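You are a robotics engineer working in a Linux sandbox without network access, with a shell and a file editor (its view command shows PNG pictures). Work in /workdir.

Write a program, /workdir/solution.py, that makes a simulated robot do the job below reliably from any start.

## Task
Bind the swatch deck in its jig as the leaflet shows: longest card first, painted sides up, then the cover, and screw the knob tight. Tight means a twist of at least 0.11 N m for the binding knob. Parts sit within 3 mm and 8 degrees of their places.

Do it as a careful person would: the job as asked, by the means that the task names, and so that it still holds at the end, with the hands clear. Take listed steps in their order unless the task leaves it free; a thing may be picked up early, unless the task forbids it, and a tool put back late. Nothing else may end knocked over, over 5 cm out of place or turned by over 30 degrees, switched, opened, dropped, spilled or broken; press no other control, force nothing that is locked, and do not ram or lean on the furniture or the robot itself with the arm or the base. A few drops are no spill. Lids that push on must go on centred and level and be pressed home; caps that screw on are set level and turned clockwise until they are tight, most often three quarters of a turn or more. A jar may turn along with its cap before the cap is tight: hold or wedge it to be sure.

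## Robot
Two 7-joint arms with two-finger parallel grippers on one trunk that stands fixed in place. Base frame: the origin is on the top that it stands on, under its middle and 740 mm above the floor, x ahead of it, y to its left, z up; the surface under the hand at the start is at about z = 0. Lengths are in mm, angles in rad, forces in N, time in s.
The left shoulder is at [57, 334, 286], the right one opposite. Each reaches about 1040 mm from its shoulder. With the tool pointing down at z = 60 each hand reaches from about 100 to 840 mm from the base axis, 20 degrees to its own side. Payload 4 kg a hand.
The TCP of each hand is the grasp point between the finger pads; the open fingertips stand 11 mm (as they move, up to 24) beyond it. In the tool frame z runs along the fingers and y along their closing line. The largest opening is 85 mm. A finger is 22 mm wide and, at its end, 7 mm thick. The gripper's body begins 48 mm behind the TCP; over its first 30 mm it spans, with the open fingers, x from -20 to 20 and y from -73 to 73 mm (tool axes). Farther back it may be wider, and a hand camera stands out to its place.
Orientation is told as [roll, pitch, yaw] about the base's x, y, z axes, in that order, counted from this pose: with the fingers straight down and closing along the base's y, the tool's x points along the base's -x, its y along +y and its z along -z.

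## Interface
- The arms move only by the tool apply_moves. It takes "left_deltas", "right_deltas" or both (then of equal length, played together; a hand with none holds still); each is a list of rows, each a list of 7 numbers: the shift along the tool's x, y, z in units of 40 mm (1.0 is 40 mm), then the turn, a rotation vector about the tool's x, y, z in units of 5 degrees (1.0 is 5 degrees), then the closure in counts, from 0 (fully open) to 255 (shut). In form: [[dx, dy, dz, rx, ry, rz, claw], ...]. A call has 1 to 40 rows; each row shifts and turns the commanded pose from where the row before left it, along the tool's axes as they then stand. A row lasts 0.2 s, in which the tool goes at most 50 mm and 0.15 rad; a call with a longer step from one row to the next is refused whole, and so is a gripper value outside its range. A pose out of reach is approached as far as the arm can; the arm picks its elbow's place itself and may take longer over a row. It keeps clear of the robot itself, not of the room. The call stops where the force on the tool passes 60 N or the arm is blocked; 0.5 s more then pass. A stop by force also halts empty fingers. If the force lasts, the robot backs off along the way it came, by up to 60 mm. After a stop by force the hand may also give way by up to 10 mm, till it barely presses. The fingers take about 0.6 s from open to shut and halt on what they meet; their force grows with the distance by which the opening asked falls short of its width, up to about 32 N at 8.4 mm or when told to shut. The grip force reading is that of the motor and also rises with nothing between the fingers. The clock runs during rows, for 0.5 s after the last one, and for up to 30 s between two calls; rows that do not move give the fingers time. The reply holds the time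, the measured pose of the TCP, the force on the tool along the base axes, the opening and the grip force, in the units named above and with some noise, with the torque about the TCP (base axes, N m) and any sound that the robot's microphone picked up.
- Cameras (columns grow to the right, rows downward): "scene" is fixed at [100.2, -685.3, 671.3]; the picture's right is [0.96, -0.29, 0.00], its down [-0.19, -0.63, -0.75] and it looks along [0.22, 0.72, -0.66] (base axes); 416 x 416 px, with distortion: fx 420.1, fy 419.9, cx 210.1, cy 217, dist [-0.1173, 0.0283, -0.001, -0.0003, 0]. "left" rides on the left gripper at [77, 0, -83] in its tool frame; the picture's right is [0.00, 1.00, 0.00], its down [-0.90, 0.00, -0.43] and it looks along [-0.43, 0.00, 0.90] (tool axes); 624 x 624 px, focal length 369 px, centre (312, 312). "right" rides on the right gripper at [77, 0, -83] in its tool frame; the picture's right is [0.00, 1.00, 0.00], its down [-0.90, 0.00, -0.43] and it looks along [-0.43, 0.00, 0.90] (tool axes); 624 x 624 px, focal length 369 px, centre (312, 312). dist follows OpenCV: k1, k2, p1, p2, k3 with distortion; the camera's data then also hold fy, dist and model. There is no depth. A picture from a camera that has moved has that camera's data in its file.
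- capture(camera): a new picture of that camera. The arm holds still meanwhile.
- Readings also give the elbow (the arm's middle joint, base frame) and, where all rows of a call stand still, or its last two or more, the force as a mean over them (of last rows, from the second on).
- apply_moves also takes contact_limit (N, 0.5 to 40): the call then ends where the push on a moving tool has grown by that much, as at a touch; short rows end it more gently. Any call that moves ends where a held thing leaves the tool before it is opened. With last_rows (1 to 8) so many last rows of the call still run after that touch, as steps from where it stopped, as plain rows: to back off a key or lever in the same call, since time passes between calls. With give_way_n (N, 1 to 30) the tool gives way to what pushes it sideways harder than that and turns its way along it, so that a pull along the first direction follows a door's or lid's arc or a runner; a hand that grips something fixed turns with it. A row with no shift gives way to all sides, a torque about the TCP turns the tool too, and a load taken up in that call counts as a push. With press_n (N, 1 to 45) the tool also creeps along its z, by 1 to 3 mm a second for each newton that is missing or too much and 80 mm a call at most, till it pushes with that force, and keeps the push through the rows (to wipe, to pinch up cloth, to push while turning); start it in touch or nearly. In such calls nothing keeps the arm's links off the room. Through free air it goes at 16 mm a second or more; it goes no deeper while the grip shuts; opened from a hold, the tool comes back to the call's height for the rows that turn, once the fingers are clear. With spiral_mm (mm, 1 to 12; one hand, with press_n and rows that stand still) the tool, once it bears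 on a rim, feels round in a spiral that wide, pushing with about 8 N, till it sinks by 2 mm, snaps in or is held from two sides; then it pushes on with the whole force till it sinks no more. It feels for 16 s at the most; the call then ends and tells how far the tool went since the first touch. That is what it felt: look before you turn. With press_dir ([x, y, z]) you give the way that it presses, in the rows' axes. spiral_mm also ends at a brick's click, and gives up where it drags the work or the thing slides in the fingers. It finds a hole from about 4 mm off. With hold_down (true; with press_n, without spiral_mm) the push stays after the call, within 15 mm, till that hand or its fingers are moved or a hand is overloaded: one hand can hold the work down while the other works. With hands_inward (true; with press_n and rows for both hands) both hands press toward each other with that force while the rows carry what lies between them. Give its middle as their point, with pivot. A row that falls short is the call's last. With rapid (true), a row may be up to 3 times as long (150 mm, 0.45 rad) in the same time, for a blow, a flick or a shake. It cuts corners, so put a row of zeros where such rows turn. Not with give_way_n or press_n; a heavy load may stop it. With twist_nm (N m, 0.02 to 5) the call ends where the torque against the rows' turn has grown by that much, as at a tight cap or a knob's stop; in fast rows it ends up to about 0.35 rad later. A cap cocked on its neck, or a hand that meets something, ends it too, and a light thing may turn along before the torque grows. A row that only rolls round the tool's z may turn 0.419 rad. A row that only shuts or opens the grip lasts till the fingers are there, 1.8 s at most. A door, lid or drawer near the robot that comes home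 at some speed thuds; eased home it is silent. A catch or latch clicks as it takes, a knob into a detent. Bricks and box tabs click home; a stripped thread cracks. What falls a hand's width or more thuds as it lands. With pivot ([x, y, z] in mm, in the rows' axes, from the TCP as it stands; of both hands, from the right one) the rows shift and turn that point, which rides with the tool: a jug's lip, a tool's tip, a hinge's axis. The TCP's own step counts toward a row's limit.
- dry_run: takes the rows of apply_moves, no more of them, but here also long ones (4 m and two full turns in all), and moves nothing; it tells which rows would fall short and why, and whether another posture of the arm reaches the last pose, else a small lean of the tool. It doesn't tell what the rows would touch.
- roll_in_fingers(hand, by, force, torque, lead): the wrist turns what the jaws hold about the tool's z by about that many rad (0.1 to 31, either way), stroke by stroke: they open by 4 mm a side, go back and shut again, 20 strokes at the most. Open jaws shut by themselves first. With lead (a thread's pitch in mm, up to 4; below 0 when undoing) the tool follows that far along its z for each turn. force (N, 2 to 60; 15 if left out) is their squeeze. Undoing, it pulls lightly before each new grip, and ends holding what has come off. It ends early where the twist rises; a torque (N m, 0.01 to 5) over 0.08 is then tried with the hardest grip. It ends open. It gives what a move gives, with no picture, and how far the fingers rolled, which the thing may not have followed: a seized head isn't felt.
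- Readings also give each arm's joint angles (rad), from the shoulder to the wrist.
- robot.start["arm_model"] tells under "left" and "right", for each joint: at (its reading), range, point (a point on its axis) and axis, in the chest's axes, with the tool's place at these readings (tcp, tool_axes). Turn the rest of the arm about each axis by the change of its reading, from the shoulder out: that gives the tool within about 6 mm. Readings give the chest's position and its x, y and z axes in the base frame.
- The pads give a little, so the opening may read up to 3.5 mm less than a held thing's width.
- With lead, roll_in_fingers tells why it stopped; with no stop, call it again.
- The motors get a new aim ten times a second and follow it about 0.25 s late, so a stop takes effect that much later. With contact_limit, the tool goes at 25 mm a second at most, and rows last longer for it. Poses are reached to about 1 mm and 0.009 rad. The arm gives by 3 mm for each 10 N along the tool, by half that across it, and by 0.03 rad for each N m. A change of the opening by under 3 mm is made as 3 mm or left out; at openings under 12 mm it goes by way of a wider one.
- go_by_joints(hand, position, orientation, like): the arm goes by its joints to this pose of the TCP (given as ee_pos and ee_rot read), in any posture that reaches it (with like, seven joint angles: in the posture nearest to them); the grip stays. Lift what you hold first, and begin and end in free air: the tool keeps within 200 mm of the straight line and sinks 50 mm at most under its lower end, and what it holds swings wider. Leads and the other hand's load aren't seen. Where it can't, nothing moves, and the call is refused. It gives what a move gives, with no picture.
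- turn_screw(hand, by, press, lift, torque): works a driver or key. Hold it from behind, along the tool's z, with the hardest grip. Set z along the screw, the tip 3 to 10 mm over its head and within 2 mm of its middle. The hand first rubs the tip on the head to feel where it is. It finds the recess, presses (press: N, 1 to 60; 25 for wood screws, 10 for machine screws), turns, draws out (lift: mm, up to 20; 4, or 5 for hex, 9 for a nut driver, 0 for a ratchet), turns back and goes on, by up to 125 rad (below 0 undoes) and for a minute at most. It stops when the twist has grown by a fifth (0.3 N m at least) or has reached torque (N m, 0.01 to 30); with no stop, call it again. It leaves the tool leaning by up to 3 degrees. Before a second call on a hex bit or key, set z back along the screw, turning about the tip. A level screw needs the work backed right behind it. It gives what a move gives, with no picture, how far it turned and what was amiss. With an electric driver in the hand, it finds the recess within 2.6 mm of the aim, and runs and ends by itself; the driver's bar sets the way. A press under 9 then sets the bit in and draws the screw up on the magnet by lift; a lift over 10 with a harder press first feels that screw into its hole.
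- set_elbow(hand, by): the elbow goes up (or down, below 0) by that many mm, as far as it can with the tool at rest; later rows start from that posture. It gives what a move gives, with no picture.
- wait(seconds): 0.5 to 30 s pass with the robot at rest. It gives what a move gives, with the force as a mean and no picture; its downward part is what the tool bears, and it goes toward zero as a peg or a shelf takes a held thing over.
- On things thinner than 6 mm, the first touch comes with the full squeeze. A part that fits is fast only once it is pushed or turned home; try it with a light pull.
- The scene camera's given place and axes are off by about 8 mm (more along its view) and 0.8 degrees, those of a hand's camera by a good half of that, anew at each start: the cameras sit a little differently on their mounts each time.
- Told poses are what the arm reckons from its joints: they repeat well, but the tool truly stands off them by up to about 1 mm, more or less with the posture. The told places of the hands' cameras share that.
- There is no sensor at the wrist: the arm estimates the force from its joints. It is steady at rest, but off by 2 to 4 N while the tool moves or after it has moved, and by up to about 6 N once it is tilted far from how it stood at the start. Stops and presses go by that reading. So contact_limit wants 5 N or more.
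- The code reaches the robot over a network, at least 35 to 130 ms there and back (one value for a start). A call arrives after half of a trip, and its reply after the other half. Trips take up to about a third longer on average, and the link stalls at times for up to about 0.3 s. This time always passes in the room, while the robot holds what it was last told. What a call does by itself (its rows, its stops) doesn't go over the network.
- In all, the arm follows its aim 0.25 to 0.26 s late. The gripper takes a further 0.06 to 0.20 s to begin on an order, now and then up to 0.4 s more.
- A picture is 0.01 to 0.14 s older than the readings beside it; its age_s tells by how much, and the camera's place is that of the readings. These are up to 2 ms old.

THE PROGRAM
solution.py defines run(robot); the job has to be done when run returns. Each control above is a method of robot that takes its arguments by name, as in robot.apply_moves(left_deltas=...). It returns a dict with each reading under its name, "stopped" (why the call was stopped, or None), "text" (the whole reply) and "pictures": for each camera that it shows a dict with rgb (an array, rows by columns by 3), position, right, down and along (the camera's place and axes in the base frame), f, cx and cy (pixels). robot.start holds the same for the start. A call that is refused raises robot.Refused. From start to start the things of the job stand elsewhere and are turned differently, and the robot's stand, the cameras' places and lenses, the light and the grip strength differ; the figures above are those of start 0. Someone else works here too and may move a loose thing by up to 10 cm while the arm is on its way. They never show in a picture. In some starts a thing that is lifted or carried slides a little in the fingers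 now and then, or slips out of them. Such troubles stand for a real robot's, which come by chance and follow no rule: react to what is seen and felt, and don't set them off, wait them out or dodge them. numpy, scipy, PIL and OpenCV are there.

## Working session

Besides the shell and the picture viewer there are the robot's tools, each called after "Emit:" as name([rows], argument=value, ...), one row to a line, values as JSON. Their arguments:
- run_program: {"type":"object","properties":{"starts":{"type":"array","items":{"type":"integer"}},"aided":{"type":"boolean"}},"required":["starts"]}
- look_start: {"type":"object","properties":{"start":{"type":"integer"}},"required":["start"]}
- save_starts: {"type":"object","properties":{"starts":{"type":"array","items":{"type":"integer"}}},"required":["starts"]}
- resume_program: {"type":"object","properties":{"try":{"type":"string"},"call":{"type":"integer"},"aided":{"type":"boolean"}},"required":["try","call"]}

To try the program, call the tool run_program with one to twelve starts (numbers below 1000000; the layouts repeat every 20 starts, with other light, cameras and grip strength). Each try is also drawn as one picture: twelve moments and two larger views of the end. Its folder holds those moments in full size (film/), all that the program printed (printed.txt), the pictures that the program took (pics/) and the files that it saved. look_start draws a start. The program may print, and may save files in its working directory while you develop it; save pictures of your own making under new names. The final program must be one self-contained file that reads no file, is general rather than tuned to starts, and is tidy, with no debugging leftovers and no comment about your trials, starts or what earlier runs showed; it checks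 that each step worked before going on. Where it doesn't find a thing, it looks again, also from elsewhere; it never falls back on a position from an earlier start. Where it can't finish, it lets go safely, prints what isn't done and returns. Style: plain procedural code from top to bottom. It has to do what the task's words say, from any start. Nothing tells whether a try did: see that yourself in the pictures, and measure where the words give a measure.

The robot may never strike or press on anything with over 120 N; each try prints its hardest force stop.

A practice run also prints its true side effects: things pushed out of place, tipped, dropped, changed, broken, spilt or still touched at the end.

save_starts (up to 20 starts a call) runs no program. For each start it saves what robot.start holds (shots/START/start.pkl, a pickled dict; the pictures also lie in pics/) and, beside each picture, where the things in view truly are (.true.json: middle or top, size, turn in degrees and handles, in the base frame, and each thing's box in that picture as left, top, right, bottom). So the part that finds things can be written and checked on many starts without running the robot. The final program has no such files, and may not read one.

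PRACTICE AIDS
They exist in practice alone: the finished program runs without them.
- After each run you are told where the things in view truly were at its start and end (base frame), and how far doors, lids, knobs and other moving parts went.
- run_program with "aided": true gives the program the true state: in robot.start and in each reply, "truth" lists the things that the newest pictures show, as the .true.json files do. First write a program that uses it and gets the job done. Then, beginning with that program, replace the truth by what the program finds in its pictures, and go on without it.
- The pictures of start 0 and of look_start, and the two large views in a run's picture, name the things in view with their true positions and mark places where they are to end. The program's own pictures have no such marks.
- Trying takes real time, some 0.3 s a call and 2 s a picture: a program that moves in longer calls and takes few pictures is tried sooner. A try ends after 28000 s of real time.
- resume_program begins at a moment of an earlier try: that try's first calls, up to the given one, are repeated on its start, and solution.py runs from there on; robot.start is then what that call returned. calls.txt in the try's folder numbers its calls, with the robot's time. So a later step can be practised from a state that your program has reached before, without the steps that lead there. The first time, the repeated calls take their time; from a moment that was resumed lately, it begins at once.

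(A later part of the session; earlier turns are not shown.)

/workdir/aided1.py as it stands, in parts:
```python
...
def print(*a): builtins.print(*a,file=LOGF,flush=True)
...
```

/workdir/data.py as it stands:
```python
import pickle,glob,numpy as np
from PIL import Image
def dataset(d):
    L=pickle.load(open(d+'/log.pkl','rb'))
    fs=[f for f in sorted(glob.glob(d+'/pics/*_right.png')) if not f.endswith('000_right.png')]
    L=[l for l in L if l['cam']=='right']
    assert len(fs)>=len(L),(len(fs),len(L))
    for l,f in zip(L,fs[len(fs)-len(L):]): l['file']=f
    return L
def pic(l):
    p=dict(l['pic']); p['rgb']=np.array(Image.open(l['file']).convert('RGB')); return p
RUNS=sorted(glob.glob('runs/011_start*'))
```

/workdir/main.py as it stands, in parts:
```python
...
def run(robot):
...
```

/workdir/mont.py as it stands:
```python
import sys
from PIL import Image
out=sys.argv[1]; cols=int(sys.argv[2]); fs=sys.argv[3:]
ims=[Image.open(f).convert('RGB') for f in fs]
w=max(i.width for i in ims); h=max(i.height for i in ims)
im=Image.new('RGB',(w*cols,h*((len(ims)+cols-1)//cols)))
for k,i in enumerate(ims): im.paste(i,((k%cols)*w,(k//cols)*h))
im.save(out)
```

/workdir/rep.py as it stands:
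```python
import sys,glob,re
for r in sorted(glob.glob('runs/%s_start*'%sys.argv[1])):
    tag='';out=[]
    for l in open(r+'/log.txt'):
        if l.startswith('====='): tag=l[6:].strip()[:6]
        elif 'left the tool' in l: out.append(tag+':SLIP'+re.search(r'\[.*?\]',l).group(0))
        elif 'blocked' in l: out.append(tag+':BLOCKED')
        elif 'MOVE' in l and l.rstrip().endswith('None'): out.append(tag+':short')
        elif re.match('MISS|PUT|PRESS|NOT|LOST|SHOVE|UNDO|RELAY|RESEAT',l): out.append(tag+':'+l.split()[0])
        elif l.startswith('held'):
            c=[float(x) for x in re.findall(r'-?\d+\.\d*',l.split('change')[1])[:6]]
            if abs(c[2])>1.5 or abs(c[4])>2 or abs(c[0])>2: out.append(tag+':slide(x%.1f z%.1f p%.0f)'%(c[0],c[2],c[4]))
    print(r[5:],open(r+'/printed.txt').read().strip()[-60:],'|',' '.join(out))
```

```bash
cd /workdir; cat > light2.py <<'EOF'
import glob,numpy as np,cv2
from PIL import Image
R=[]
for n in range(1000,1200):
    a=np.array(Image.open('shots/%d/pics/000_right.png'%n).convert('RGB'))
    g=cv2.cvtColor(a,cv2.COLOR_RGB2GRAY).astype(np.float32)
    w=a[:360].reshape(-1,3).astype(float); mn=w.min(axis=1); hi=w[(mn>np.percentile(mn,93))&(w.max(axis=1)<254)]
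    c=hi.mean(axis=0) if len(hi)>50 else np.ones(3)
    sharp=np.percentile(np.abs(cv2.Laplacian(cv2.GaussianBlur(g,(0,0),0.6),cv2.CV_32F)),99.5)/np.percentile(g[:360],95)*200
    noise=np.mean(np.abs(g-cv2.blur(g,(3,3)))[-20:,250:370])
    R.append(((a.min(axis=2)>=248).mean(),np.percentile(mn,80),c[2]/c[0],c[1]*2/(c[0]+c[2]),sharp,noise,n))
f=lambda r:'sat %.3f p80 %.0f b/r %.2f g %.2f sharp %.0f noise %.1f | %d (layout %d)'%(r+(r[-1]%20,))
for k,rev,c in ((0,True,7),(1,True,4),(1,False,3),(2,True,2),(2,False,2),(4,False,3),(5,True,2)):
    for r in sorted(R,key=lambda r:r[k],reverse=rev)[:c]: print(f(r))
    print()
EOF
python3 light2.py
```

```text
sat 0.110 p80 215 b/r 0.99 g 1.00 sharp 40 noise 0.9 | 1052 (layout 12)
sat 0.107 p80 182 b/r 0.97 g 1.00 sharp 71 noise 2.2 | 1177 (layout 17)
sat 0.102 p80 228 b/r 1.00 g 1.01 sharp 50 noise 2.6 | 1086 (layout 6)
sat 0.093 p80 211 b/r 1.00 g 1.00 sharp 38 noise 3.1 | 1010 (layout 10)
sat 0.086 p80 204 b/r 1.00 g 1.00 sharp 50 noise 0.5 | 1184 (layout 4)
sat 0.075 p80 206 b/r 0.99 g 1.01 sharp 62 noise 7.2 | 1082 (layout 2)
sat 0.073 p80 205 b/r 1.00 g 1.00 sharp 67 noise 3.4 | 1137 (layout 17)

sat 0.102 p80 228 b/r 1.00 g 1.01 sharp 50 noise 2.6 | 1086 (layout 6)
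sat 0.110 p80 215 b/r 0.99 g 1.00 sharp 40 noise 0.9 | 1052 (layout 12)
sat 0.072 p80 212 b/r 0.98 g 1.01 sharp 34 noise 1.1 | 1009 (layout 9)
sat 0.093 p80 211 b/r 1.00 g 1.00 sharp 38 noise 3.1 | 1010 (layout 10)

sat 0.000 p80 110 b/r 0.95 g 1.01 sharp 83 noise 4.4 | 1037 (layout 17)
sat 0.000 p80 130 b/r 0.94 g 1.00 sharp 48 noise 0.5 | 1108 (layout 8)
sat 0.000 p80 130 b/r 0.94 g 1.01 sharp 31 noise 1.5 | 1149 (layout 9)

sat 0.000 p80 181 b/r 1.03 g 1.02 sharp 28 noise 1.5 | 1141 (layout 1)
sat 0.001 p80 171 b/r 1.03 g 1.02 sharp 66 noise 0.5 | 1084 (layout 4)

sat 0.000 p80 153 b/r 0.91 g 0.99 sharp 50 noise 2.9 | 1102 (layout 2)
sat 0.020 p80 167 b/r 0.91 g 1.03 sharp 52 noise 0.8 | 1113 (layout 13)

sat 0.000 p80 148 b/r 1.00 g 1.03 sharp 28 noise 2.4 | 1130 (layout 10)
sat 0.000 p80 181 b/r 1.03 g 1.02 sharp 28 noise 1.5 | 1141 (layout 1)
sat 0.000 p80 134 b/r 0.95 g 1.04 sharp 28 noise 0.8 | 1098 (layout 18)

sat 0.002 p80 168 b/r 0.95 g 1.03 sharp 65 noise 10.2 | 1032 (layout 12)
sat 0.000 p80 171 b/r 0.96 g 1.00 sharp 80 noise 9.2 | 1046 (layout 6)
```

Emit:
run_program(starts=[1052,1177,1086,1010,1184,1082,1009,1037,1149,1130,1032,1102])

```text
start 1052: the program ran to its end; ended at 594 s after 411 calls; force stops 0; side effects: none; picture: runs/080_start1052/film.png
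truly, at the start (base frame, mm): umber swatch card middle [404.0, -23.0, 15.0], turned -90.0 degrees; sienna swatch card middle [304.0, -257.0, 15.0], turned -90.0 degrees; sap swatch card middle [412.0, -389.0, 15.0], turned -90.0 degrees; leaf swatch card middle [416.0, 109.0, 15.0], turned -90.0 degrees; viridian swatch card middle [420.0, -191.0, 15.0], turned -90.0 degrees; cerulean swatch card middle [424.0, -323.0, 15.0], turned -90.0 degrees; ultramarine swatch card middle [284.0, 43.0, 15.0], turned -90.0 degrees; violet swatch card middle [432.0, 43.0, 15.0], turned -90.0 degrees; rose swatch card middle [276.0, -323.0, 15.0], turned -90.0 degrees; alizarin swatch card middle [272.0, -191.0, 15.0], turned -90.0 degrees; burnt orange swatch card middle [268.0, 109.0, 15.0], turned -90.0 degrees; gold swatch card middle [264.0, -389.0, 15.0], turned -90.0 degrees; lemon swatch card middle [452.0, -257.0, 15.0], turned -90.0 degrees; deck cover middle [257.0, -23.0, 16.0], turned -90.0 degrees; binding knob middle [468.0, -102.0, 15.0], turned 100.0 degrees; swatch leaflet middle [623.0, -155.0, 133.0], turned -89.0 degrees
truly, at the end (base frame, mm): umber swatch card middle [352.0, -106.0, 23.0], turned -90.0 degrees; sienna swatch card middle [356.0, -106.0, 25.0], turned -91.0 degrees; sap swatch card middle [360.0, -106.0, 27.0], turned -91.0 degrees; leaf swatch card middle [364.0, -106.0, 29.0], turned -91.0 degrees; viridian swatch card middle [368.0, -106.0, 31.0], turned -91.0 degrees; cerulean swatch card middle [372.0, -106.0, 33.0], turned -91.0 degrees; ultramarine swatch card middle [376.0, -106.0, 35.0], turned -91.0 degrees; violet swatch card middle [380.0, -106.0, 37.0], turned -91.0 degrees; rose swatch card middle [384.0, -106.0,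 39.0], turned -91.0 degrees; alizarin swatch card middle [388.0, -106.0, 41.0], turned -91.0 degrees; burnt orange swatch card middle [393.0, -106.0, 43.0], turned -91.0 degrees; gold swatch card middle [396.0, -106.0, 45.0], turned -91.0 degrees; lemon swatch card middle [400.0, -106.0, 47.0], turned -91.0 degrees; deck cover middle [405.0, -106.0, 49.0], turned -91.0 degrees; binding knob middle [425.0, -107.0, 59.0], turned -43.0 degrees; deck back middle [348.0, -106.0, 37.0], turned -91.0 degrees
The deck is bound and the knob is tight.

start 1177: the program ran to its end; ended at 620 s after 413 calls; force stops 0; side effects: none; picture: runs/080_start1177/film.png
truly, at the start (base frame, mm): umber swatch card middle [304.0, 127.0, 15.0], turned -90.0 degrees; sienna swatch card middle [204.0, -107.0, 15.0], turned -90.0 degrees; sap swatch card middle [312.0, -239.0, 15.0], turned -90.0 degrees; leaf swatch card middle [316.0, 259.0, 15.0], turned -90.0 degrees; viridian swatch card middle [320.0, -41.0, 15.0], turned -90.0 degrees; cerulean swatch card middle [324.0, -173.0, 15.0], turned -90.0 degrees; ultramarine swatch card middle [184.0, 193.0, 15.0], turned -90.0 degrees; violet swatch card middle [332.0, 193.0, 15.0], turned -90.0 degrees; rose swatch card middle [176.0, -173.0, 15.0], turned -90.0 degrees; alizarin swatch card middle [172.0, -41.0, 15.0], turned -90.0 degrees; burnt orange swatch card middle [168.0, 259.0, 15.0], turned -90.0 degrees; gold swatch card middle [164.0, -239.0, 15.0], turned -90.0 degrees; lemon swatch card middle [352.0, -107.0, 15.0], turned -90.0 degrees; deck cover middle [157.0, 127.0, 16.0], turned -90.0 degrees; binding knob middle [372.0, 53.0, 15.0], turned -41.0 degrees; swatch leaflet middle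 [534.0, -2.0, 133.0], turned -90.0 degrees
truly, at the end (base frame, mm): umber swatch card middle [252.0, 43.0, 23.0], turned -90.0 degrees; sienna swatch card middle [257.0, 43.0, 25.0], turned -90.0 degrees; sap swatch card middle [260.0, 43.0, 27.0], turned -90.0 degrees; leaf swatch card middle [264.0, 42.0, 29.0], turned -90.0 degrees; viridian swatch card middle [268.0, 42.0, 31.0], turned -90.0 degrees; cerulean swatch card middle [272.0, 42.0, 33.0], turned -90.0 degrees; ultramarine swatch card middle [276.0, 42.0, 35.0], turned -90.0 degrees; violet swatch card middle [280.0, 43.0, 37.0], turned -90.0 degrees; rose swatch card middle [284.0, 42.0, 39.0], turned -90.0 degrees; alizarin swatch card middle [288.0, 43.0, 41.0], turned -90.0 degrees; burnt orange swatch card middle [292.0, 42.0, 43.0], turned -90.0 degrees; gold swatch card middle [296.0, 43.0, 45.0], turned -90.0 degrees; lemon swatch card middle [300.0, 43.0, 47.0], turned -90.0 degrees; deck cover middle [304.0, 43.0, 49.0], turned -90.0 degrees; binding knob middle [325.0, 43.0, 59.0], turned -175.0 degrees; deck back middle [248.0, 42.0, 37.0], turned -90.0 degrees
The deck is bound and the knob is tight.

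start 1086: the program ran to its end; ended at 585 s after 399 calls; force stops 0; side effects: none; picture: runs/080_start1086/film.png
truly, at the start (base frame, mm): umber swatch card middle [354.0, -23.0, 15.0], turned -90.0 degrees; sienna swatch card middle [254.0, -257.0, 15.0], turned -90.0 degrees; sap swatch card middle [362.0, -389.0, 15.0], turned -90.0 degrees; leaf swatch card middle [366.0, 109.0, 15.0], turned -90.0 degrees; viridian swatch card middle [370.0, -191.0, 15.0], turned -90.0 degrees; cerulean swatch card middle [374.0, -323.0, 15.0], turned -90.0 degrees; ultramarine swatch card middle [234.0, 43.0, 15.0], turned -90.0 degrees; violet swatch card middle [382.0, 43.0, 15.0], turned -90.0 degrees; rose swatch card middle [226.0, -323.0, 15.0], turned -90.0 degrees; alizarin swatch card middle [222.0, -191.0, 15.0], turned -90.0 degrees; burnt orange swatch card middle [218.0, 109.0, 15.0], turned -90.0 degrees; gold swatch card middle [214.0, -389.0, 15.0], turned -90.0 degrees; lemon swatch card middle [402.0, -257.0, 15.0], turned -90.0 degrees; deck cover middle [207.0, -23.0, 16.0], turned -90.0 degrees; binding knob middle [421.0, -136.0, 15.0], turned -30.0 degrees; swatch leaflet middle [570.0, -130.0, 133.0], turned -90.0 degrees
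truly, at the end (base frame, mm): umber swatch card middle [302.0, -106.0, 23.0], turned -91.0 degrees; sienna swatch card middle [306.0, -106.0, 25.0], turned -90.0 degrees; sap swatch card middle [309.0, -107.0, 27.0], turned -90.0 degrees; leaf swatch card middle [313.0, -106.0, 29.0], turned -90.0 degrees; viridian swatch card middle [318.0, -106.0, 31.0], turned -91.0 degrees; cerulean swatch card middle [322.0, -106.0, 33.0], turned -91.0 degrees; ultramarine swatch card middle [325.0, -107.0, 35.0], turned -90.0 degrees; violet swatch card middle [329.0, -107.0, 37.0], turned -90.0 degrees; rose swatch card middle [333.0, -106.0, 39.0], turned -90.0 degrees; alizarin swatch card middle [337.0, -107.0, 41.0], turned -90.0 degrees; burnt orange swatch card middle [341.0, -106.0, 43.0], turned -90.0 degrees; gold swatch card middle [345.0, -106.0, 45.0], turned -90.0 degrees; lemon swatch card middle [349.0, -106.0, 47.0], turned -90.0 degrees; deck cover middle [355.0, -106.0, 49.0], turned -90.0 degrees; binding knob middle [375.0, -106.0, 59.0], turned -176.0 degrees; deck back middle [298.0, -107.0, 37.0], turned -89.0 degrees
The deck is bound and the knob is tight.

start 1010: the program ran to its end; ended at 613 s after 413 calls; force stops 0; side effects: none; picture: runs/080_start1010/film.png
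truly, at the start (base frame, mm): umber swatch card middle [354.0, 27.0, 15.0], turned -90.0 degrees; sienna swatch card middle [254.0, -207.0, 15.0], turned -90.0 degrees; sap swatch card middle [362.0, -339.0, 15.0], turned -90.0 degrees; leaf swatch card middle [366.0, 159.0, 15.0], turned -90.0 degrees; viridian swatch card middle [370.0, -141.0, 15.0], turned -90.0 degrees; cerulean swatch card middle [374.0, -273.0, 15.0], turned -90.0 degrees; ultramarine swatch card middle [234.0, 93.0, 15.0], turned -90.0 degrees; violet swatch card middle [382.0, 93.0, 15.0], turned -90.0 degrees; rose swatch card middle [226.0, -273.0, 15.0], turned -90.0 degrees; alizarin swatch card middle [222.0, -141.0, 15.0], turned -90.0 degrees; burnt orange swatch card middle [218.0, 159.0, 15.0], turned -90.0 degrees; gold swatch card middle [214.0, -339.0, 15.0], turned -90.0 degrees; lemon swatch card middle [402.0, -207.0, 15.0], turned -90.0 degrees; deck cover middle [207.0, 27.0, 16.0], turned -90.0 degrees; binding knob middle [436.0, -98.0, 15.0], turned 3.0 degrees; swatch leaflet middle [574.0, -54.0, 133.0], turned -91.0 degrees
truly, at the end (base frame, mm): umber swatch card middle [301.0, -57.0, 23.0], turned -90.0 degrees; sienna swatch card middle [305.0, -57.0, 25.0], turned -90.0 degrees; sap swatch card middle [309.0, -57.0, 27.0], turned -90.0 degrees; leaf swatch card middle [313.0, -57.0, 29.0], turned -90.0 degrees; viridian swatch card middle [317.0, -57.0, 31.0], turned -90.0 degrees; cerulean swatch card middle [321.0, -57.0, 33.0], turned -90.0 degrees; ultramarine swatch card middle [325.0, -57.0, 35.0], turned -90.0 degrees; violet swatch card middle [329.0, -57.0, 37.0], turned -90.0 degrees; rose swatch card middle [333.0, -57.0, 39.0], turned -90.0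 degrees; alizarin swatch card middle [337.0, -57.0, 41.0], turned -90.0 degrees; burnt orange swatch card middle [341.0, -56.0, 43.0], turned -90.0 degrees; gold swatch card middle [345.0, -56.0, 45.0], turned -90.0 degrees; lemon swatch card middle [349.0, -56.0, 47.0], turned -91.0 degrees; deck cover middle [354.0, -56.0, 49.0], turned -91.0 degrees; binding knob middle [374.0, -57.0, 59.0], turned -129.0 degrees; deck back middle [297.0, -57.0, 37.0], turned -90.0 degrees
The deck is bound and the knob is tight.

start 1184: the program ran to its end; ended at 575 s after 388 calls; force stops 0; side effects: none; picture: runs/080_start1184/film.png
truly, at the start (base frame, mm): umber swatch card middle [404.0, 127.0, 15.0], turned -90.0 degrees; sienna swatch card middle [304.0, -107.0, 15.0], turned -90.0 degrees; sap swatch card middle [412.0, -239.0, 15.0], turned -90.0 degrees; leaf swatch card middle [416.0, 259.0, 15.0], turned -90.0 degrees; viridian swatch card middle [420.0, -41.0, 15.0], turned -90.0 degrees; cerulean swatch card middle [424.0, -173.0, 15.0], turned -90.0 degrees; ultramarine swatch card middle [284.0, 193.0, 15.0], turned -90.0 degrees; violet swatch card middle [432.0, 193.0, 15.0], turned -90.0 degrees; rose swatch card middle [276.0, -173.0, 15.0], turned -90.0 degrees; alizarin swatch card middle [272.0, -41.0, 15.0], turned -90.0 degrees; burnt orange swatch card middle [268.0, 259.0, 15.0], turned -90.0 degrees; gold swatch card middle [264.0, -239.0, 15.0], turned -90.0 degrees; lemon swatch card middle [452.0, -107.0, 15.0], turned -90.0 degrees; deck cover middle [257.0, 127.0, 16.0], turned -90.0 degrees; binding knob middle [466.0, 50.0, 15.0], turned -122.0 degrees; swatch leaflet middle [625.0, 10.0, 133.0], turned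 -90.0 degrees
truly, at the end (base frame, mm): umber swatch card middle [352.0, 43.0, 23.0], turned -91.0 degrees; sienna swatch card middle [356.0, 43.0, 25.0], turned -91.0 degrees; sap swatch card middle [360.0, 43.0, 27.0], turned -91.0 degrees; leaf swatch card middle [364.0, 43.0, 29.0], turned -91.0 degrees; viridian swatch card middle [368.0, 43.0, 31.0], turned -91.0 degrees; cerulean swatch card middle [372.0, 43.0, 33.0], turned -90.0 degrees; ultramarine swatch card middle [376.0, 43.0, 35.0], turned -90.0 degrees; violet swatch card middle [380.0, 43.0, 37.0], turned -90.0 degrees; rose swatch card middle [384.0, 43.0, 39.0], turned -90.0 degrees; alizarin swatch card middle [388.0, 43.0, 41.0], turned -90.0 degrees; burnt orange swatch card middle [392.0, 43.0, 43.0], turned -90.0 degrees; gold swatch card middle [396.0, 43.0, 45.0], turned -90.0 degrees; lemon swatch card middle [400.0, 43.0, 47.0], turned -90.0 degrees; deck cover middle [405.0, 43.0, 49.0], turned -91.0 degrees; binding knob middle [425.0, 43.0, 59.0], turned 104.0 degrees; deck back middle [348.0, 41.0, 37.0], turned -89.0 degrees
The deck is bound and the knob is tight.

start 1082: the program ran to its end; ended at 578 s after 389 calls; force stops 0; side effects: none; picture: runs/080_start1082/film.png
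truly, at the start (base frame, mm): umber swatch card middle [354.0, 127.0, 15.0], turned -90.0 degrees; sienna swatch card middle [254.0, -107.0, 15.0], turned -90.0 degrees; sap swatch card middle [362.0, -239.0, 15.0], turned -90.0 degrees; leaf swatch card middle [366.0, 259.0, 15.0], turned -90.0 degrees; viridian swatch card middle [370.0, -41.0, 15.0], turned -90.0 degrees; cerulean swatch card middle [374.0, -173.0, 15.0], turned -90.0 degrees; ultramarine swatch card middle [234.0, 193.0, 15.0], turned -90.0 degrees; violet swatch card middle [382.0, 193.0, 15.0], turned -90.0 degrees; rose swatch card middle [226.0, -173.0, 15.0], turned -90.0 degrees; alizarin swatch card middle [222.0, -41.0, 15.0], turned -90.0 degrees; burnt orange swatch card middle [218.0, 259.0, 15.0], turned -90.0 degrees; gold swatch card middle [214.0, -239.0, 15.0], turned -90.0 degrees; lemon swatch card middle [402.0, -107.0, 15.0], turned -90.0 degrees; deck cover middle [207.0, 127.0, 16.0], turned -90.0 degrees; binding knob middle [429.0, 43.0, 15.0], turned 90.0 degrees; swatch leaflet middle [574.0, 27.0, 133.0], turned -88.0 degrees
truly, at the end (base frame, mm): umber swatch card middle [302.0, 43.0, 23.0], turned -90.0 degrees; sienna swatch card middle [306.0, 43.0, 25.0], turned -90.0 degrees; sap swatch card middle [310.0, 43.0, 27.0], turned -90.0 degrees; leaf swatch card middle [314.0, 43.0, 29.0], turned -90.0 degrees; viridian swatch card middle [318.0, 43.0, 31.0], turned -90.0 degrees; cerulean swatch card middle [322.0, 43.0, 33.0], turned -90.0 degrees; ultramarine swatch card middle [326.0, 43.0, 35.0], turned -90.0 degrees; violet swatch card middle [330.0, 43.0, 37.0], turned -90.0 degrees; rose swatch card middle [334.0, 44.0, 39.0], turned -90.0 degrees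; alizarin swatch card middle [338.0, 44.0, 41.0], turned -90.0 degrees; burnt orange swatch card middle [342.0, 44.0, 43.0], turned -90.0 degrees; gold swatch card middle [346.0, 44.0, 45.0], turned -90.0 degrees; lemon swatch card middle [351.0, 44.0, 47.0], turned -90.0 degrees; deck cover middle [355.0, 44.0, 49.0], turned -90.0 degrees; binding knob middle [375.0, 43.0, 59.0], turned -51.0 degrees; deck back middle [298.0, 43.0, 37.0], turned -90.0 degrees
The deck is bound and the knob is tight.

start 1009: the program ran to its end; ended at 631 s after 427 calls; force stops 0; side effects: none; picture: runs/080_start1009/film.png
truly, at the start (base frame, mm): umber swatch card middle [354.0, 27.0, 15.0], turned -90.0 degrees; sienna swatch card middle [254.0, -207.0, 15.0], turned -90.0 degrees; sap swatch card middle [362.0, -339.0, 15.0], turned -90.0 degrees; leaf swatch card middle [366.0, 159.0, 15.0], turned -90.0 degrees; viridian swatch card middle [370.0, -141.0, 15.0], turned -90.0 degrees; cerulean swatch card middle [374.0, -273.0, 15.0], turned -90.0 degrees; ultramarine swatch card middle [234.0, 93.0, 15.0], turned -90.0 degrees; violet swatch card middle [382.0, 93.0, 15.0], turned -90.0 degrees; rose swatch card middle [226.0, -273.0, 15.0], turned -90.0 degrees; alizarin swatch card middle [222.0, -141.0, 15.0], turned -90.0 degrees; burnt orange swatch card middle [218.0, 159.0, 15.0], turned -90.0 degrees; gold swatch card middle [214.0, -339.0, 15.0], turned -90.0 degrees; lemon swatch card middle [402.0, -207.0, 15.0], turned -90.0 degrees; deck cover middle [207.0, 27.0, 16.0], turned -90.0 degrees; binding knob middle [433.0, -21.0, 15.0], turned 104.0 degrees; swatch leaflet middle [574.0, -54.0, 133.0], turned -90.0 degrees
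truly, at the end (base frame, mm): umber swatch card middle [301.0, -56.0, 26.0], turned -94.0 degrees; sienna swatch card middle [305.0, -56.0, 28.0], turned -94.0 degrees; sap swatch card middle [309.0, -56.0, 30.0], turned -94.0 degrees; leaf swatch card middle [313.0, -56.0, 32.0], turned -94.0 degrees; viridian swatch card middle [317.0, -56.0, 34.0], turned -94.0 degrees; cerulean swatch card middle [321.0, -57.0, 36.0], turned -94.0 degrees; ultramarine swatch card middle [325.0, -57.0, 39.0], turned -94.0 degrees; violet swatch card middle [329.0, -57.0, 41.0], turned -93.0 degrees; rose swatch card middle [332.0, -57.0, 43.0], turned -93.0 degrees; alizarin swatch card middle [336.0, -57.0, 45.0], turned -93.0 degrees; burnt orange swatch card middle [340.0, -57.0, 47.0], turned -93.0 degrees; gold swatch card middle [344.0, -58.0, 49.0], turned -93.0 degrees; lemon swatch card middle [348.0, -58.0, 51.0], turned -93.0 degrees; deck cover middle [353.0, -58.0, 54.0], turned -93.0 degrees; binding knob middle [373.0, -60.0, 64.0], turned -46.0 degrees; blue t-shirt middle [283.0, 325.0, 24.0], its own corners (two of the hem, then the upper outer ends) [[291.0, 295.0, 1.0], [303.0, 317.0, 1.0], [260.0, 374.0, 1.0], [364.0, 309.0, 7.0]], the middle of its top edge [223.0, 324.0, 10.0], 23% lying open
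Not done: the knob was not found. Not fitted: knob.

start 1037: the program ran to its end; ended at 593 s after 390 calls; force stops 0; side effects: none; picture: runs/080_start1037/film.png
truly, at the start (base frame, mm): umber swatch card middle [304.0, 127.0, 15.0], turned -90.0 degrees; sienna swatch card middle [204.0, -107.0, 15.0], turned -90.0 degrees; sap swatch card middle [312.0, -239.0, 15.0], turned -90.0 degrees; leaf swatch card middle [316.0, 259.0, 15.0], turned -90.0 degrees; viridian swatch card middle [320.0, -41.0, 15.0], turned -90.0 degrees; cerulean swatch card middle [324.0, -173.0, 15.0], turned -90.0 degrees; ultramarine swatch card middle [184.0, 193.0, 15.0], turned -90.0 degrees; violet swatch card middle [332.0, 193.0, 15.0], turned -90.0 degrees; rose swatch card middle [176.0, -173.0, 15.0], turned -90.0 degrees; alizarin swatch card middle [172.0, -41.0, 15.0], turned -90.0 degrees; burnt orange swatch card middle [168.0, 259.0, 15.0], turned -90.0 degrees; gold swatch card middle [164.0, -239.0, 15.0], turned -90.0 degrees; lemon swatch card middle [352.0, -107.0, 15.0], turned -90.0 degrees; deck cover middle [157.0, 127.0, 16.0], turned -90.0 degrees; binding knob middle [372.0, 53.0, 15.0], turned -41.0 degrees; swatch leaflet middle [534.0, -2.0, 133.0], turned -90.0 degrees
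truly, at the end (base frame, mm): umber swatch card middle [252.0, 43.0, 23.0], turned -90.0 degrees; sienna swatch card middle [256.0, 43.0, 25.0], turned -90.0 degrees; sap swatch card middle [261.0, 43.0, 27.0], turned -90.0 degrees; leaf swatch card middle [265.0, 43.0, 29.0], turned -90.0 degrees; viridian swatch card middle [269.0, 43.0, 31.0], turned -90.0 degrees; cerulean swatch card middle [272.0, 43.0, 33.0], turned -90.0 degrees; ultramarine swatch card middle [276.0, 43.0, 35.0], turned -90.0 degrees; violet swatch card middle [281.0, 43.0, 37.0], turned -90.0 degrees; rose swatch card middle [284.0, 43.0, 39.0], turned -90.0 degrees; alizarin swatch card middle [288.0, 43.0, 41.0], turned -90.0 degrees; burnt orange swatch card middle [292.0, 43.0, 43.0], turned -90.0 degrees; gold swatch card middle [296.0, 43.0, 45.0], turned -90.0 degrees; lemon swatch card middle [300.0, 43.0, 47.0], turned -90.0 degrees; deck cover middle [305.0, 44.0, 49.0], turned -90.0 degrees; binding knob middle [325.0, 43.0, 59.0], turned -176.0 degrees; deck back middle [248.0, 44.0, 37.0], turned -91.0 degrees
The deck is bound and the knob is tight.

start 1149: the program ran to its end; ended at 589 s after 401 calls; force stops 0; side effects: none; picture: runs/080_start1149/film.png
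truly, at the start (base frame, mm): umber swatch card middle [354.0, 27.0, 15.0], turned -90.0 degrees; sienna swatch card middle [254.0, -207.0, 15.0], turned -90.0 degrees; sap swatch card middle [362.0, -339.0, 15.0], turned -90.0 degrees; leaf swatch card middle [366.0, 159.0, 15.0], turned -90.0 degrees; viridian swatch card middle [370.0, -141.0, 15.0], turned -90.0 degrees; cerulean swatch card middle [374.0, -273.0, 15.0], turned -90.0 degrees; ultramarine swatch card middle [234.0, 93.0, 15.0], turned -90.0 degrees; violet swatch card middle [382.0, 93.0, 15.0], turned -90.0 degrees; rose swatch card middle [226.0, -273.0, 15.0], turned -90.0 degrees; alizarin swatch card middle [222.0, -141.0, 15.0], turned -90.0 degrees; burnt orange swatch card middle [218.0, 159.0, 15.0], turned -90.0 degrees; gold swatch card middle [214.0, -339.0, 15.0], turned -90.0 degrees; lemon swatch card middle [402.0, -207.0, 15.0], turned -90.0 degrees; deck cover middle [207.0, 27.0, 16.0], turned -90.0 degrees; binding knob middle [433.0, -21.0, 15.0], turned 104.0 degrees; swatch leaflet middle [574.0, -54.0, 133.0], turned -90.0 degrees
truly, at the end (base frame, mm): umber swatch card middle [302.0, -57.0, 23.0], turned -90.0 degrees; sienna swatch card middle [306.0, -57.0, 25.0], turned -91.0 degrees; sap swatch card middle [310.0, -57.0, 27.0], turned -91.0 degrees; leaf swatch card middle [314.0, -57.0, 29.0], turned -90.0 degrees; viridian swatch card middle [318.0, -57.0, 31.0], turned -90.0 degrees; cerulean swatch card middle [322.0, -57.0, 33.0], turned -90.0 degrees; ultramarine swatch card middle [326.0, -57.0, 35.0], turned -90.0 degrees; violet swatch card middle [330.0, -57.0, 37.0], turned -90.0 degrees; rose swatch card middle [333.0, -57.0, 39.0], turned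 -90.0 degrees; alizarin swatch card middle [337.0, -57.0, 41.0], turned -90.0 degrees; burnt orange swatch card middle [342.0, -57.0, 43.0], turned -90.0 degrees; gold swatch card middle [346.0, -57.0, 45.0], turned -90.0 degrees; lemon swatch card middle [350.0, -57.0, 47.0], turned -90.0 degrees; deck cover middle [355.0, -57.0, 49.0], turned -90.0 degrees; binding knob middle [375.0, -57.0, 59.0], turned -29.0 degrees; deck back middle [298.0, -59.0, 37.0], turned -89.0 degrees
The deck is bound and the knob is tight.

start 1130: the program ran to its end; ended at 593 s after 395 calls; force stops 0; side effects: none; picture: runs/080_start1130/film.png
truly, at the start (base frame, mm): umber swatch card middle [354.0, 27.0, 15.0], turned -90.0 degrees; sienna swatch card middle [254.0, -207.0, 15.0], turned -90.0 degrees; sap swatch card middle [362.0, -339.0, 15.0], turned -90.0 degrees; leaf swatch card middle [366.0, 159.0, 15.0], turned -90.0 degrees; viridian swatch card middle [370.0, -141.0, 15.0], turned -90.0 degrees; cerulean swatch card middle [374.0, -273.0, 15.0], turned -90.0 degrees; ultramarine swatch card middle [234.0, 93.0, 15.0], turned -90.0 degrees; violet swatch card middle [382.0, 93.0, 15.0], turned -90.0 degrees; rose swatch card middle [226.0, -273.0, 15.0], turned -90.0 degrees; alizarin swatch card middle [222.0, -141.0, 15.0], turned -90.0 degrees; burnt orange swatch card middle [218.0, 159.0, 15.0], turned -90.0 degrees; gold swatch card middle [214.0, -339.0, 15.0], turned -90.0 degrees; lemon swatch card middle [402.0, -207.0, 15.0], turned -90.0 degrees; deck cover middle [207.0, 27.0, 16.0], turned -90.0 degrees; binding knob middle [436.0, -98.0, 15.0], turned 3.0 degrees; swatch leaflet middle [574.0, -54.0, 133.0], turned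 -91.0 degrees
truly, at the end (base frame, mm): umber swatch card middle [301.0, -58.0, 23.0], turned -89.0 degrees; sienna swatch card middle [306.0, -57.0, 25.0], turned -90.0 degrees; sap swatch card middle [310.0, -58.0, 27.0], turned -90.0 degrees; leaf swatch card middle [314.0, -57.0, 29.0], turned -90.0 degrees; viridian swatch card middle [318.0, -57.0, 31.0], turned -90.0 degrees; cerulean swatch card middle [322.0, -57.0, 33.0], turned -90.0 degrees; ultramarine swatch card middle [326.0, -57.0, 35.0], turned -90.0 degrees; violet swatch card middle [330.0, -57.0, 37.0], turned -90.0 degrees; rose swatch card middle [334.0, -57.0, 39.0], turned -90.0 degrees; alizarin swatch card middle [338.0, -57.0, 41.0], turned -90.0 degrees; burnt orange swatch card middle [342.0, -57.0, 43.0], turned -89.0 degrees; gold swatch card middle [345.0, -57.0, 45.0], turned -89.0 degrees; lemon swatch card middle [350.0, -57.0, 47.0], turned -90.0 degrees; deck cover middle [354.0, -57.0, 49.0], turned -90.0 degrees; binding knob middle [375.0, -57.0, 59.0], turned -130.0 degrees; deck back middle [298.0, -58.0, 37.0], turned -89.0 degrees
The deck is bound and the knob is tight.

start 1032: the program ran to its end; ended at 606 s after 390 calls; force stops 0; side effects: none; picture: runs/080_start1032/film.png
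truly, at the start (base frame, mm): umber swatch card middle [404.0, -23.0, 15.0], turned -90.0 degrees; sienna swatch card middle [304.0, -257.0, 15.0], turned -90.0 degrees; sap swatch card middle [412.0, -389.0, 15.0], turned -90.0 degrees; leaf swatch card middle [416.0, 109.0, 15.0], turned -90.0 degrees; viridian swatch card middle [420.0, -191.0, 15.0], turned -90.0 degrees; cerulean swatch card middle [424.0, -323.0, 15.0], turned -90.0 degrees; ultramarine swatch card middle [284.0, 43.0, 15.0], turned -90.0 degrees; violet swatch card middle [432.0, 43.0, 15.0], turned -90.0 degrees; rose swatch card middle [276.0, -323.0, 15.0], turned -90.0 degrees; alizarin swatch card middle [272.0, -191.0, 15.0], turned -90.0 degrees; burnt orange swatch card middle [268.0, 109.0, 15.0], turned -90.0 degrees; gold swatch card middle [264.0, -389.0, 15.0], turned -90.0 degrees; lemon swatch card middle [452.0, -257.0, 15.0], turned -90.0 degrees; deck cover middle [257.0, -23.0, 16.0], turned -90.0 degrees; binding knob middle [468.0, -102.0, 15.0], turned 100.0 degrees; swatch leaflet middle [623.0, -155.0, 133.0], turned -89.0 degrees
truly, at the end (base frame, mm): umber swatch card middle [352.0, -106.0, 23.0], turned -90.0 degrees; sienna swatch card middle [355.0, -106.0, 25.0], turned -90.0 degrees; sap swatch card middle [360.0, -106.0, 27.0], turned -90.0 degrees; leaf swatch card middle [364.0, -106.0, 29.0], turned -90.0 degrees; viridian swatch card middle [368.0, -106.0, 31.0], turned -90.0 degrees; cerulean swatch card middle [371.0, -106.0, 33.0], turned -91.0 degrees; ultramarine swatch card middle [376.0, -106.0, 35.0], turned -91.0 degrees; violet swatch card middle [380.0, -106.0, 37.0], turned -91.0 degrees; rose swatch card middle [383.0, -106.0,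 39.0], turned -90.0 degrees; alizarin swatch card middle [387.0, -106.0, 41.0], turned -90.0 degrees; burnt orange swatch card middle [391.0, -106.0, 43.0], turned -90.0 degrees; gold swatch card middle [395.0, -106.0, 45.0], turned -90.0 degrees; lemon swatch card middle [399.0, -106.0, 47.0], turned -90.0 degrees; deck cover middle [404.0, -106.0, 49.0], turned -90.0 degrees; binding knob middle [425.0, -106.0, 59.0], turned -39.0 degrees; deck back middle [348.0, -106.0, 37.0], turned -90.0 degrees
The deck is bound and the knob is tight.

start 1102: the program ran to its end; ended at 592 s after 402 calls; force stops 0; side effects: none; picture: runs/080_start1102/film.png
truly, at the start (base frame, mm): umber swatch card middle [354.0, 127.0, 15.0], turned -90.0 degrees; sienna swatch card middle [254.0, -107.0, 15.0], turned -90.0 degrees; sap swatch card middle [362.0, -239.0, 15.0], turned -90.0 degrees; leaf swatch card middle [366.0, 259.0, 15.0], turned -90.0 degrees; viridian swatch card middle [370.0, -41.0, 15.0], turned -90.0 degrees; cerulean swatch card middle [374.0, -173.0, 15.0], turned -90.0 degrees; ultramarine swatch card middle [234.0, 193.0, 15.0], turned -90.0 degrees; violet swatch card middle [382.0, 193.0, 15.0], turned -90.0 degrees; rose swatch card middle [226.0, -173.0, 15.0], turned -90.0 degrees; alizarin swatch card middle [222.0, -41.0, 15.0], turned -90.0 degrees; burnt orange swatch card middle [218.0, 259.0, 15.0], turned -90.0 degrees; gold swatch card middle [214.0, -239.0, 15.0], turned -90.0 degrees; lemon swatch card middle [402.0, -107.0, 15.0], turned -90.0 degrees; deck cover middle [207.0, 127.0, 16.0], turned -90.0 degrees; binding knob middle [429.0, 43.0, 15.0], turned 90.0 degrees; swatch leaflet middle [574.0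, 27.0, 133.0], turned -88.0 degrees
truly, at the end (base frame, mm): umber swatch card middle [301.0, 43.0, 23.0], turned -90.0 degrees; sienna swatch card middle [305.0, 43.0, 25.0], turned -90.0 degrees; sap swatch card middle [309.0, 43.0, 27.0], turned -90.0 degrees; leaf swatch card middle [313.0, 43.0, 29.0], turned -90.0 degrees; viridian swatch card middle [317.0, 43.0, 31.0], turned -90.0 degrees; cerulean swatch card middle [321.0, 43.0, 33.0], turned -90.0 degrees; ultramarine swatch card middle [325.0, 43.0, 35.0], turned -90.0 degrees; violet swatch card middle [329.0, 43.0, 37.0], turned -90.0 degrees; rose swatch card middle [333.0, 43.0, 39.0], turned -90.0 degrees; alizarin swatch card middle [337.0, 43.0, 41.0], turned -90.0 degrees; burnt orange swatch card middle [341.0, 43.0, 43.0], turned -90.0 degrees; gold swatch card middle [346.0, 43.0, 45.0], turned -90.0 degrees; lemon swatch card middle [350.0, 43.0, 47.0], turned -90.0 degrees; deck cover middle [354.0, 43.0, 49.0], turned -90.0 degrees; binding knob middle [374.0, 43.0, 59.0], turned -47.0 degrees; deck back middle [297.0, 43.0, 37.0], turned -89.0 degrees
The deck is bound and the knob is tight.
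```

```bash
cd /workdir; python3 rep.py 080 | cut -c1-250; python3 st.py 080; sed -n '/===== square/,$p' runs/080_start1009/log.txt | cut -c1-230 | head -70
```

```text
080_start1009 Not done: the knob was not found. Not fitted: knob. | cover :slide(x1.9 z-1.6 p-2) cover :slide(x1.9 z-1.7 p-2) cover :slide(x1.9 z-1.7 p-2) knob t:RESEAT
080_start1010 The deck is bound and the knob is tight. | 
080_start1032 The deck is bound and the knob is tight. | 
080_start1037 The deck is bound and the knob is tight. | 
080_start1052 The deck is bound and the knob is tight. | 90 mm :PRESS
080_start1082 The deck is bound and the knob is tight. | 
080_start1086 The deck is bound and the knob is tight. | 138 mm:slide(x0.0 z-1.6 p0) cover :slide(x0.7 z-1.5 p-0)
080_start1102 The deck is bound and the knob is tight. | 
080_start1130 The deck is bound and the knob is tight. | 
080_start1149 The deck is bound and the knob is tight. | 130 mm:slide(x-0.2 z-3.7 p-0) cover :slide(x1.4 z-0.3 p-4) cover :slide(x-0.9 z-0.3 p3) cover :MISS
080_start1177 The deck is bound and the knob is tight. | 154 mm:slide(x0.2 z-2.4 p0)
080_start1184 The deck is bound and the knob is tight. | 
stack lowest best [(0.77, 'cover', '080_start1184'), (0.85, '106 m', '080_start1086'), (0.86, '106 m', '080_start1009'), (0.86, '106 m', '080_start1149'), (0.86, '106 m', '080_start1184')]
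stack least margin [(0.96, 0.85, 'cover', '080_start1102'), (0.95, 0.76, 'cover', '080_start1082'), (0.94, 0.69, 'cover', '080_start1149'), (0.94, 0.67, 'cover', '080_start1130'), (0.91, 0.61, 'cover', '080_start1009'), (0.77, 0.42, 'cover', '080_start1184')]
knob lowest [([0.55, 0.003], 25.74, '080_start1010'), ([0.57, 0.003], 83.44, '080_start1009'), ([0.59, 0.003], 25.27, '080_start1010'), ([0.61, 0.002], 26.0, '080_start1009'), ([0.62, 0.003], 27.73, '080_start1010'), ([0.65, 0.003], 26.92, '080_start1010')]
post lowest share [([2.54, 0.83], '080_start1082'), ([2.56, 0.88], '080_start1130'), ([2.61, 0.9], '080_start1102'), ([2.73, 0.92], '080_start1037')] r 2.47 2.73
held lowest score [([0.74, 0.91], 0.2, '82 mm', '080_start1037'), ([0.76, 0.73], 0.2, 'cover', '080_start1177'), ([0.77, 0.65], 375.03, 'cover', '080_start1010'), ([0.77, 0.72], 0.2, 'cover', '080_start1037')]
held lowest share [([0.83, 0.56], 376.72, 'cover', '080_start1009'), ([0.83, 0.58], 0.2, 'cover', '080_start1009'), ([0.83, 0.58], 376.75, 'cover', '080_start1009'), ([0.8, 0.61], 0.2, 'cover', '080_start1149')]
lying lowest [([0.87, 0.95], '130 m', '080_start1184'), ([0.9, 0.79], 'cover', '080_start1010'), ([0.93, 0.77], 'cover', '080_start1009')] [([0.93, 0.77], 'cover', '080_start1009'), ([0.93, 0.78], 'cover', '080_start1086'), ([0.95, 0.78], 'cover', '080_start1130')]
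===== square
squeeze -44.0 36.0 20.6 [-0.1, -0.9, 4.0]
  pic 63 t 369.1
post [374.82 -57.73  55.  ] r 2.58 share 1.00 eye [373.74 -58.64 155.66]
===== knob t 369.1
  pic 64 t 372.0
disc [431.61 -21.48  24.54] rpy [-0. -0. -0.] share 0.88 marks 0.003 
  pic 65 t 375.8
disc [430.64 -21.07  26.  ] rpy [-0.    0.   -0.01] share 0.61 marks 0.002 
knob grasp [430.64 -21.07  37.  ] rpy [0. 0. 0.] clearance 9.869477611224077
grip 21.1
  pic 66 t 385.4
disc [376.19 -58.08  83.44] rpy [-0.02 -1.29 -0.  ] share 0.57 marks 0.003 
knob held [ 1.36 -0.38 -3.16] rpy [-0.02 -1.18  0.06]
   MOVE [374.14 -57.73  80.16] rpy [0.   0.   0.04] err [-0.36 -0.07 -7.04] [ 0.   -2.    1.72] [1.6, -2.8, 2.1] stopped in row 8 (right hand): the force on the tool changed by as much as was asked; the commanded pose now lies on 
seat 0.040871147323954915 True
roll 12.566 5 None [371.  -58.2  85.4] rpy [  0.11   0.   179.51] [0.1, -2.5, 1.2] 31.9
roll 12.566 6 None [368.4 -61.1  83.1] rpy [ -0.17   1.89 179.51] [-2.1, -1.8, 0.6] 31.9
roll 8.727 5 the twist at the wrist rose to the torque asked for [368.2 -61.4  80.8] rpy [-1.32  0.52 88.81] [-1.5, -1.7, 0.9] 31.9
roll 0.035 2 the twist at the wrist rose to the torque asked for [367.9 -61.4  81.2] rpy [-1.09  0.52 80.62] [0.4, 0.4, 3.7] 31.9
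  pic 67 t 563.1
disc [367.28 -61.31  68.17] rpy [ 0.   -0.    0.04] share 0.78 marks 0.003 
deck [-6.24 -2.59  0.  ] rpy [  0.     0.   -12.96] score 0.96 knob [-7.54 -3.58  1.17] 
RESEAT
   MOVE [328.82 -57.76  42.5 ] rpy [0.   0.   0.04] err [ 0.32  0.26 -6.3 ] [  5.21 -10.9   38.75] [-2.0, 0.4, -0.8] stopped in row 3 (right hand): the force on the tool changed by as much as was asked; the commanded pose now lies
   MOVE [332.32 -57.76  42.5 ] rpy [0.   0.   0.04] err [ 3.92  0.26 -6.3 ] [  7.22 -10.86  40.76] [-2.5, -0.8, 0.2] stopped in row 3 (right hand): the force on the tool changed by as much as was asked; the commanded pose now lies
  pic 68 t 577.5
disc [370.54 -59.5   75.02] rpy [-0.01 -0.02 -0.07] share 0.72 marks 0.003 
  pic 69 t 581.9
disc [371.24 -58.85  73.93] rpy [-0.02 -0.01  0.01] share 0.96 marks 0.005 
  pic 70 t 587.8
disc [371.85 -59.57  72.08] rpy [-0.    0.    0.03] share 0.81 marks 0.027 
  pic 71 t 592.6
  pic 72 t 597.9
  pic 73 t 603.1
  pic 74 t 606.6
  pic 75 t 610.2
  pic 76 t 613.6
  pic 77 t 618.9
  pic 78 t 624.2
  pic 79 t 629.0
```

```bash
cd /workdir && python3 - <<'EOF'
from data import dataset
import subprocess
L=dataset('runs/080_start1009')
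subprocess.run(['python3','mont.py','m.png','3']+[L[i]['file'] for i in (65,66,67,68,69,71)])
EOF
cat rolls.py; python3 rolls.py 080 | cut -c1-260; tail -45 runs/080_start1009/calls.txt | head -32 | tr '\n' ';'
```

```text
import sys,glob,re,numpy as np
f=lambda s:[float(x) for x in re.findall(r'-?\d+\.\d*',s)]
for r in sorted(sum((glob.glob('runs/%s_start*'%a) for a in sys.argv[1:]),[])):
    post=None;out=[]
    for l in open(r+'/log.txt'):
        if l.startswith('post'): post=np.array(f(l)[:2])
        elif l.startswith('knob held'): out.append('held z%.1f'%f(l)[2])
        elif l.startswith('seat'): out.append('seat%.1f'%f(l)[0])
        elif l.startswith('grip'): g=f(l)
        elif l.startswith('roll'):
            v=f(l); out.append('%.1f(%.1f %.1f %.1f y%.0f)'%(v[0],*(v[1:3]-post),v[3],v[6]))
        elif l.startswith('squeeze -44') and out: out.append('sq %.1f'%f(l)[0])
    if out: print(r[5:].replace('start',''),' '.join(out))
080_1009 held z-3.2 seat0.0 12.6(-3.8 -0.5 85.4 y180) 12.6(-6.4 -3.4 83.1 y180) 8.7(-6.6 -3.7 80.8 y89) 0.0(-6.9 -3.7 81.2 y81)
080_1010 held z-1.6 seat-1.2 12.6(0.6 -1.6 83.9 y180) 12.6(0.6 -1.7 80.6 y180) 8.1(0.4 -2.2 79.0 y105) 0.0(0.2 -2.3 78.9 y95) sq -44.0
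080_1032 held z0.0 seat-1.6 12.6(0.6 -1.3 80.7 y180) 12.6(-0.7 -2.7 80.8 y-1) 8.5(0.3 -2.4 77.7 y107) 0.0(0.1 -2.1 77.7 y96) sq -44.0
080_1037 held z-0.9 seat-1.5 12.6(0.2 -0.8 82.4 y-180) 12.6(0.4 -1.9 80.8 y180) 8.0(-0.0 -1.6 77.5 y120) 0.0(0.1 -1.9 77.4 y109) sq -44.0
080_1052 held z-1.4 seat-1.8 12.6(0.5 -1.7 83.7 y180) 12.6(1.2 -1.5 80.9 y-1) 8.3(0.4 -2.3 82.1 y105) 0.0(0.3 -3.4 82.1 y93) sq -44.0
080_1082 held z-1.5 seat-2.0 12.6(0.8 -1.6 81.7 y180) 12.6(-1.2 -3.0 81.3 y180) 8.0(-0.0 -2.5 82.8 y117) 0.0(-0.0 -3.6 82.8 y106) sq -44.0
080_1086 held z-1.3 seat-2.3 12.6(-1.0 -0.4 82.2 y180) 12.6(-1.3 -1.9 80.0 y-1) 7.9(-1.0 -1.1 79.0 y119) 0.0(-1.2 -1.1 79.1 y107) sq -44.0
080_1102 held z0.3 seat-0.8 12.6(-1.1 -0.5 81.0 y180) 12.6(-1.7 -1.5 79.8 y179) 8.0(-1.3 -1.7 78.4 y122) 0.0(-1.1 -1.9 78.1 y116) sq -44.0
080_1130 held z-0.2 seat-1.3 12.6(-1.1 0.4 81.9 y180) 12.6(-2.2 -0.6 82.9 y180) 8.1(-1.3 -0.8 81.2 y105) 0.0(-1.2 -1.0 81.3 y95) sq -44.0
080_1149 held z-0.1 seat-1.2 12.6(0.7 -1.0 81.3 y-180) 12.6(-0.7 -1.8 82.7 y0) 7.9(-0.0 -1.6 80.8 y113) 0.0(0.5 -2.1 80.5 y105) sq -44.0
080_1177 held z-0.0 seat-1.0 12.6(-0.4 -0.1 81.1 y-180) 12.6(-1.1 -0.4 80.6 y180) 8.0(-0.7 -1.1 78.7 y121) 0.0(-0.2 -1.0 78.6 y110) sq -44.0
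080_1184 held z-1.7 seat-1.4 12.6(-0.2 0.2 83.2 y180) 12.6(-1.1 -1.0 80.3 y179) 7.8(-1.0 -0.2 79.3 y128) 0.0(-0.2 -0.1 79.3 y118) sq -44.0
383 565.0 s apply_moves;384 567.4 s apply_moves;385 569.0 s apply_moves;386 570.8 s apply_moves;387 571.9 s apply_moves;388 573.0 s apply_moves;389 574.1 s apply_moves;390 575.1 s apply_moves;391 576.5 s apply_moves;392 577.5 s wait;393 577.6 s capture;394 580.7 s apply_moves;395 581.9 s wait;396 582.0 s capture;397 586.7 s apply_moves;398 587.8 s wait;399 587.9 s capture;400 591.5 s apply_moves;401 592.6 s wait;402 592.7 s capture;403 596.8 s apply_moves;404 597.9 s wait;405 597.9 s capture;406 602.1 s apply_moves;407 603.1 s wait;408 603.2 s capture;409 605.5 s apply_moves;410 606.6 s wait;411 606.6 s capture;412 609.1 s apply_moves;413 610.2 s wait;414 610.2 s capture;
```

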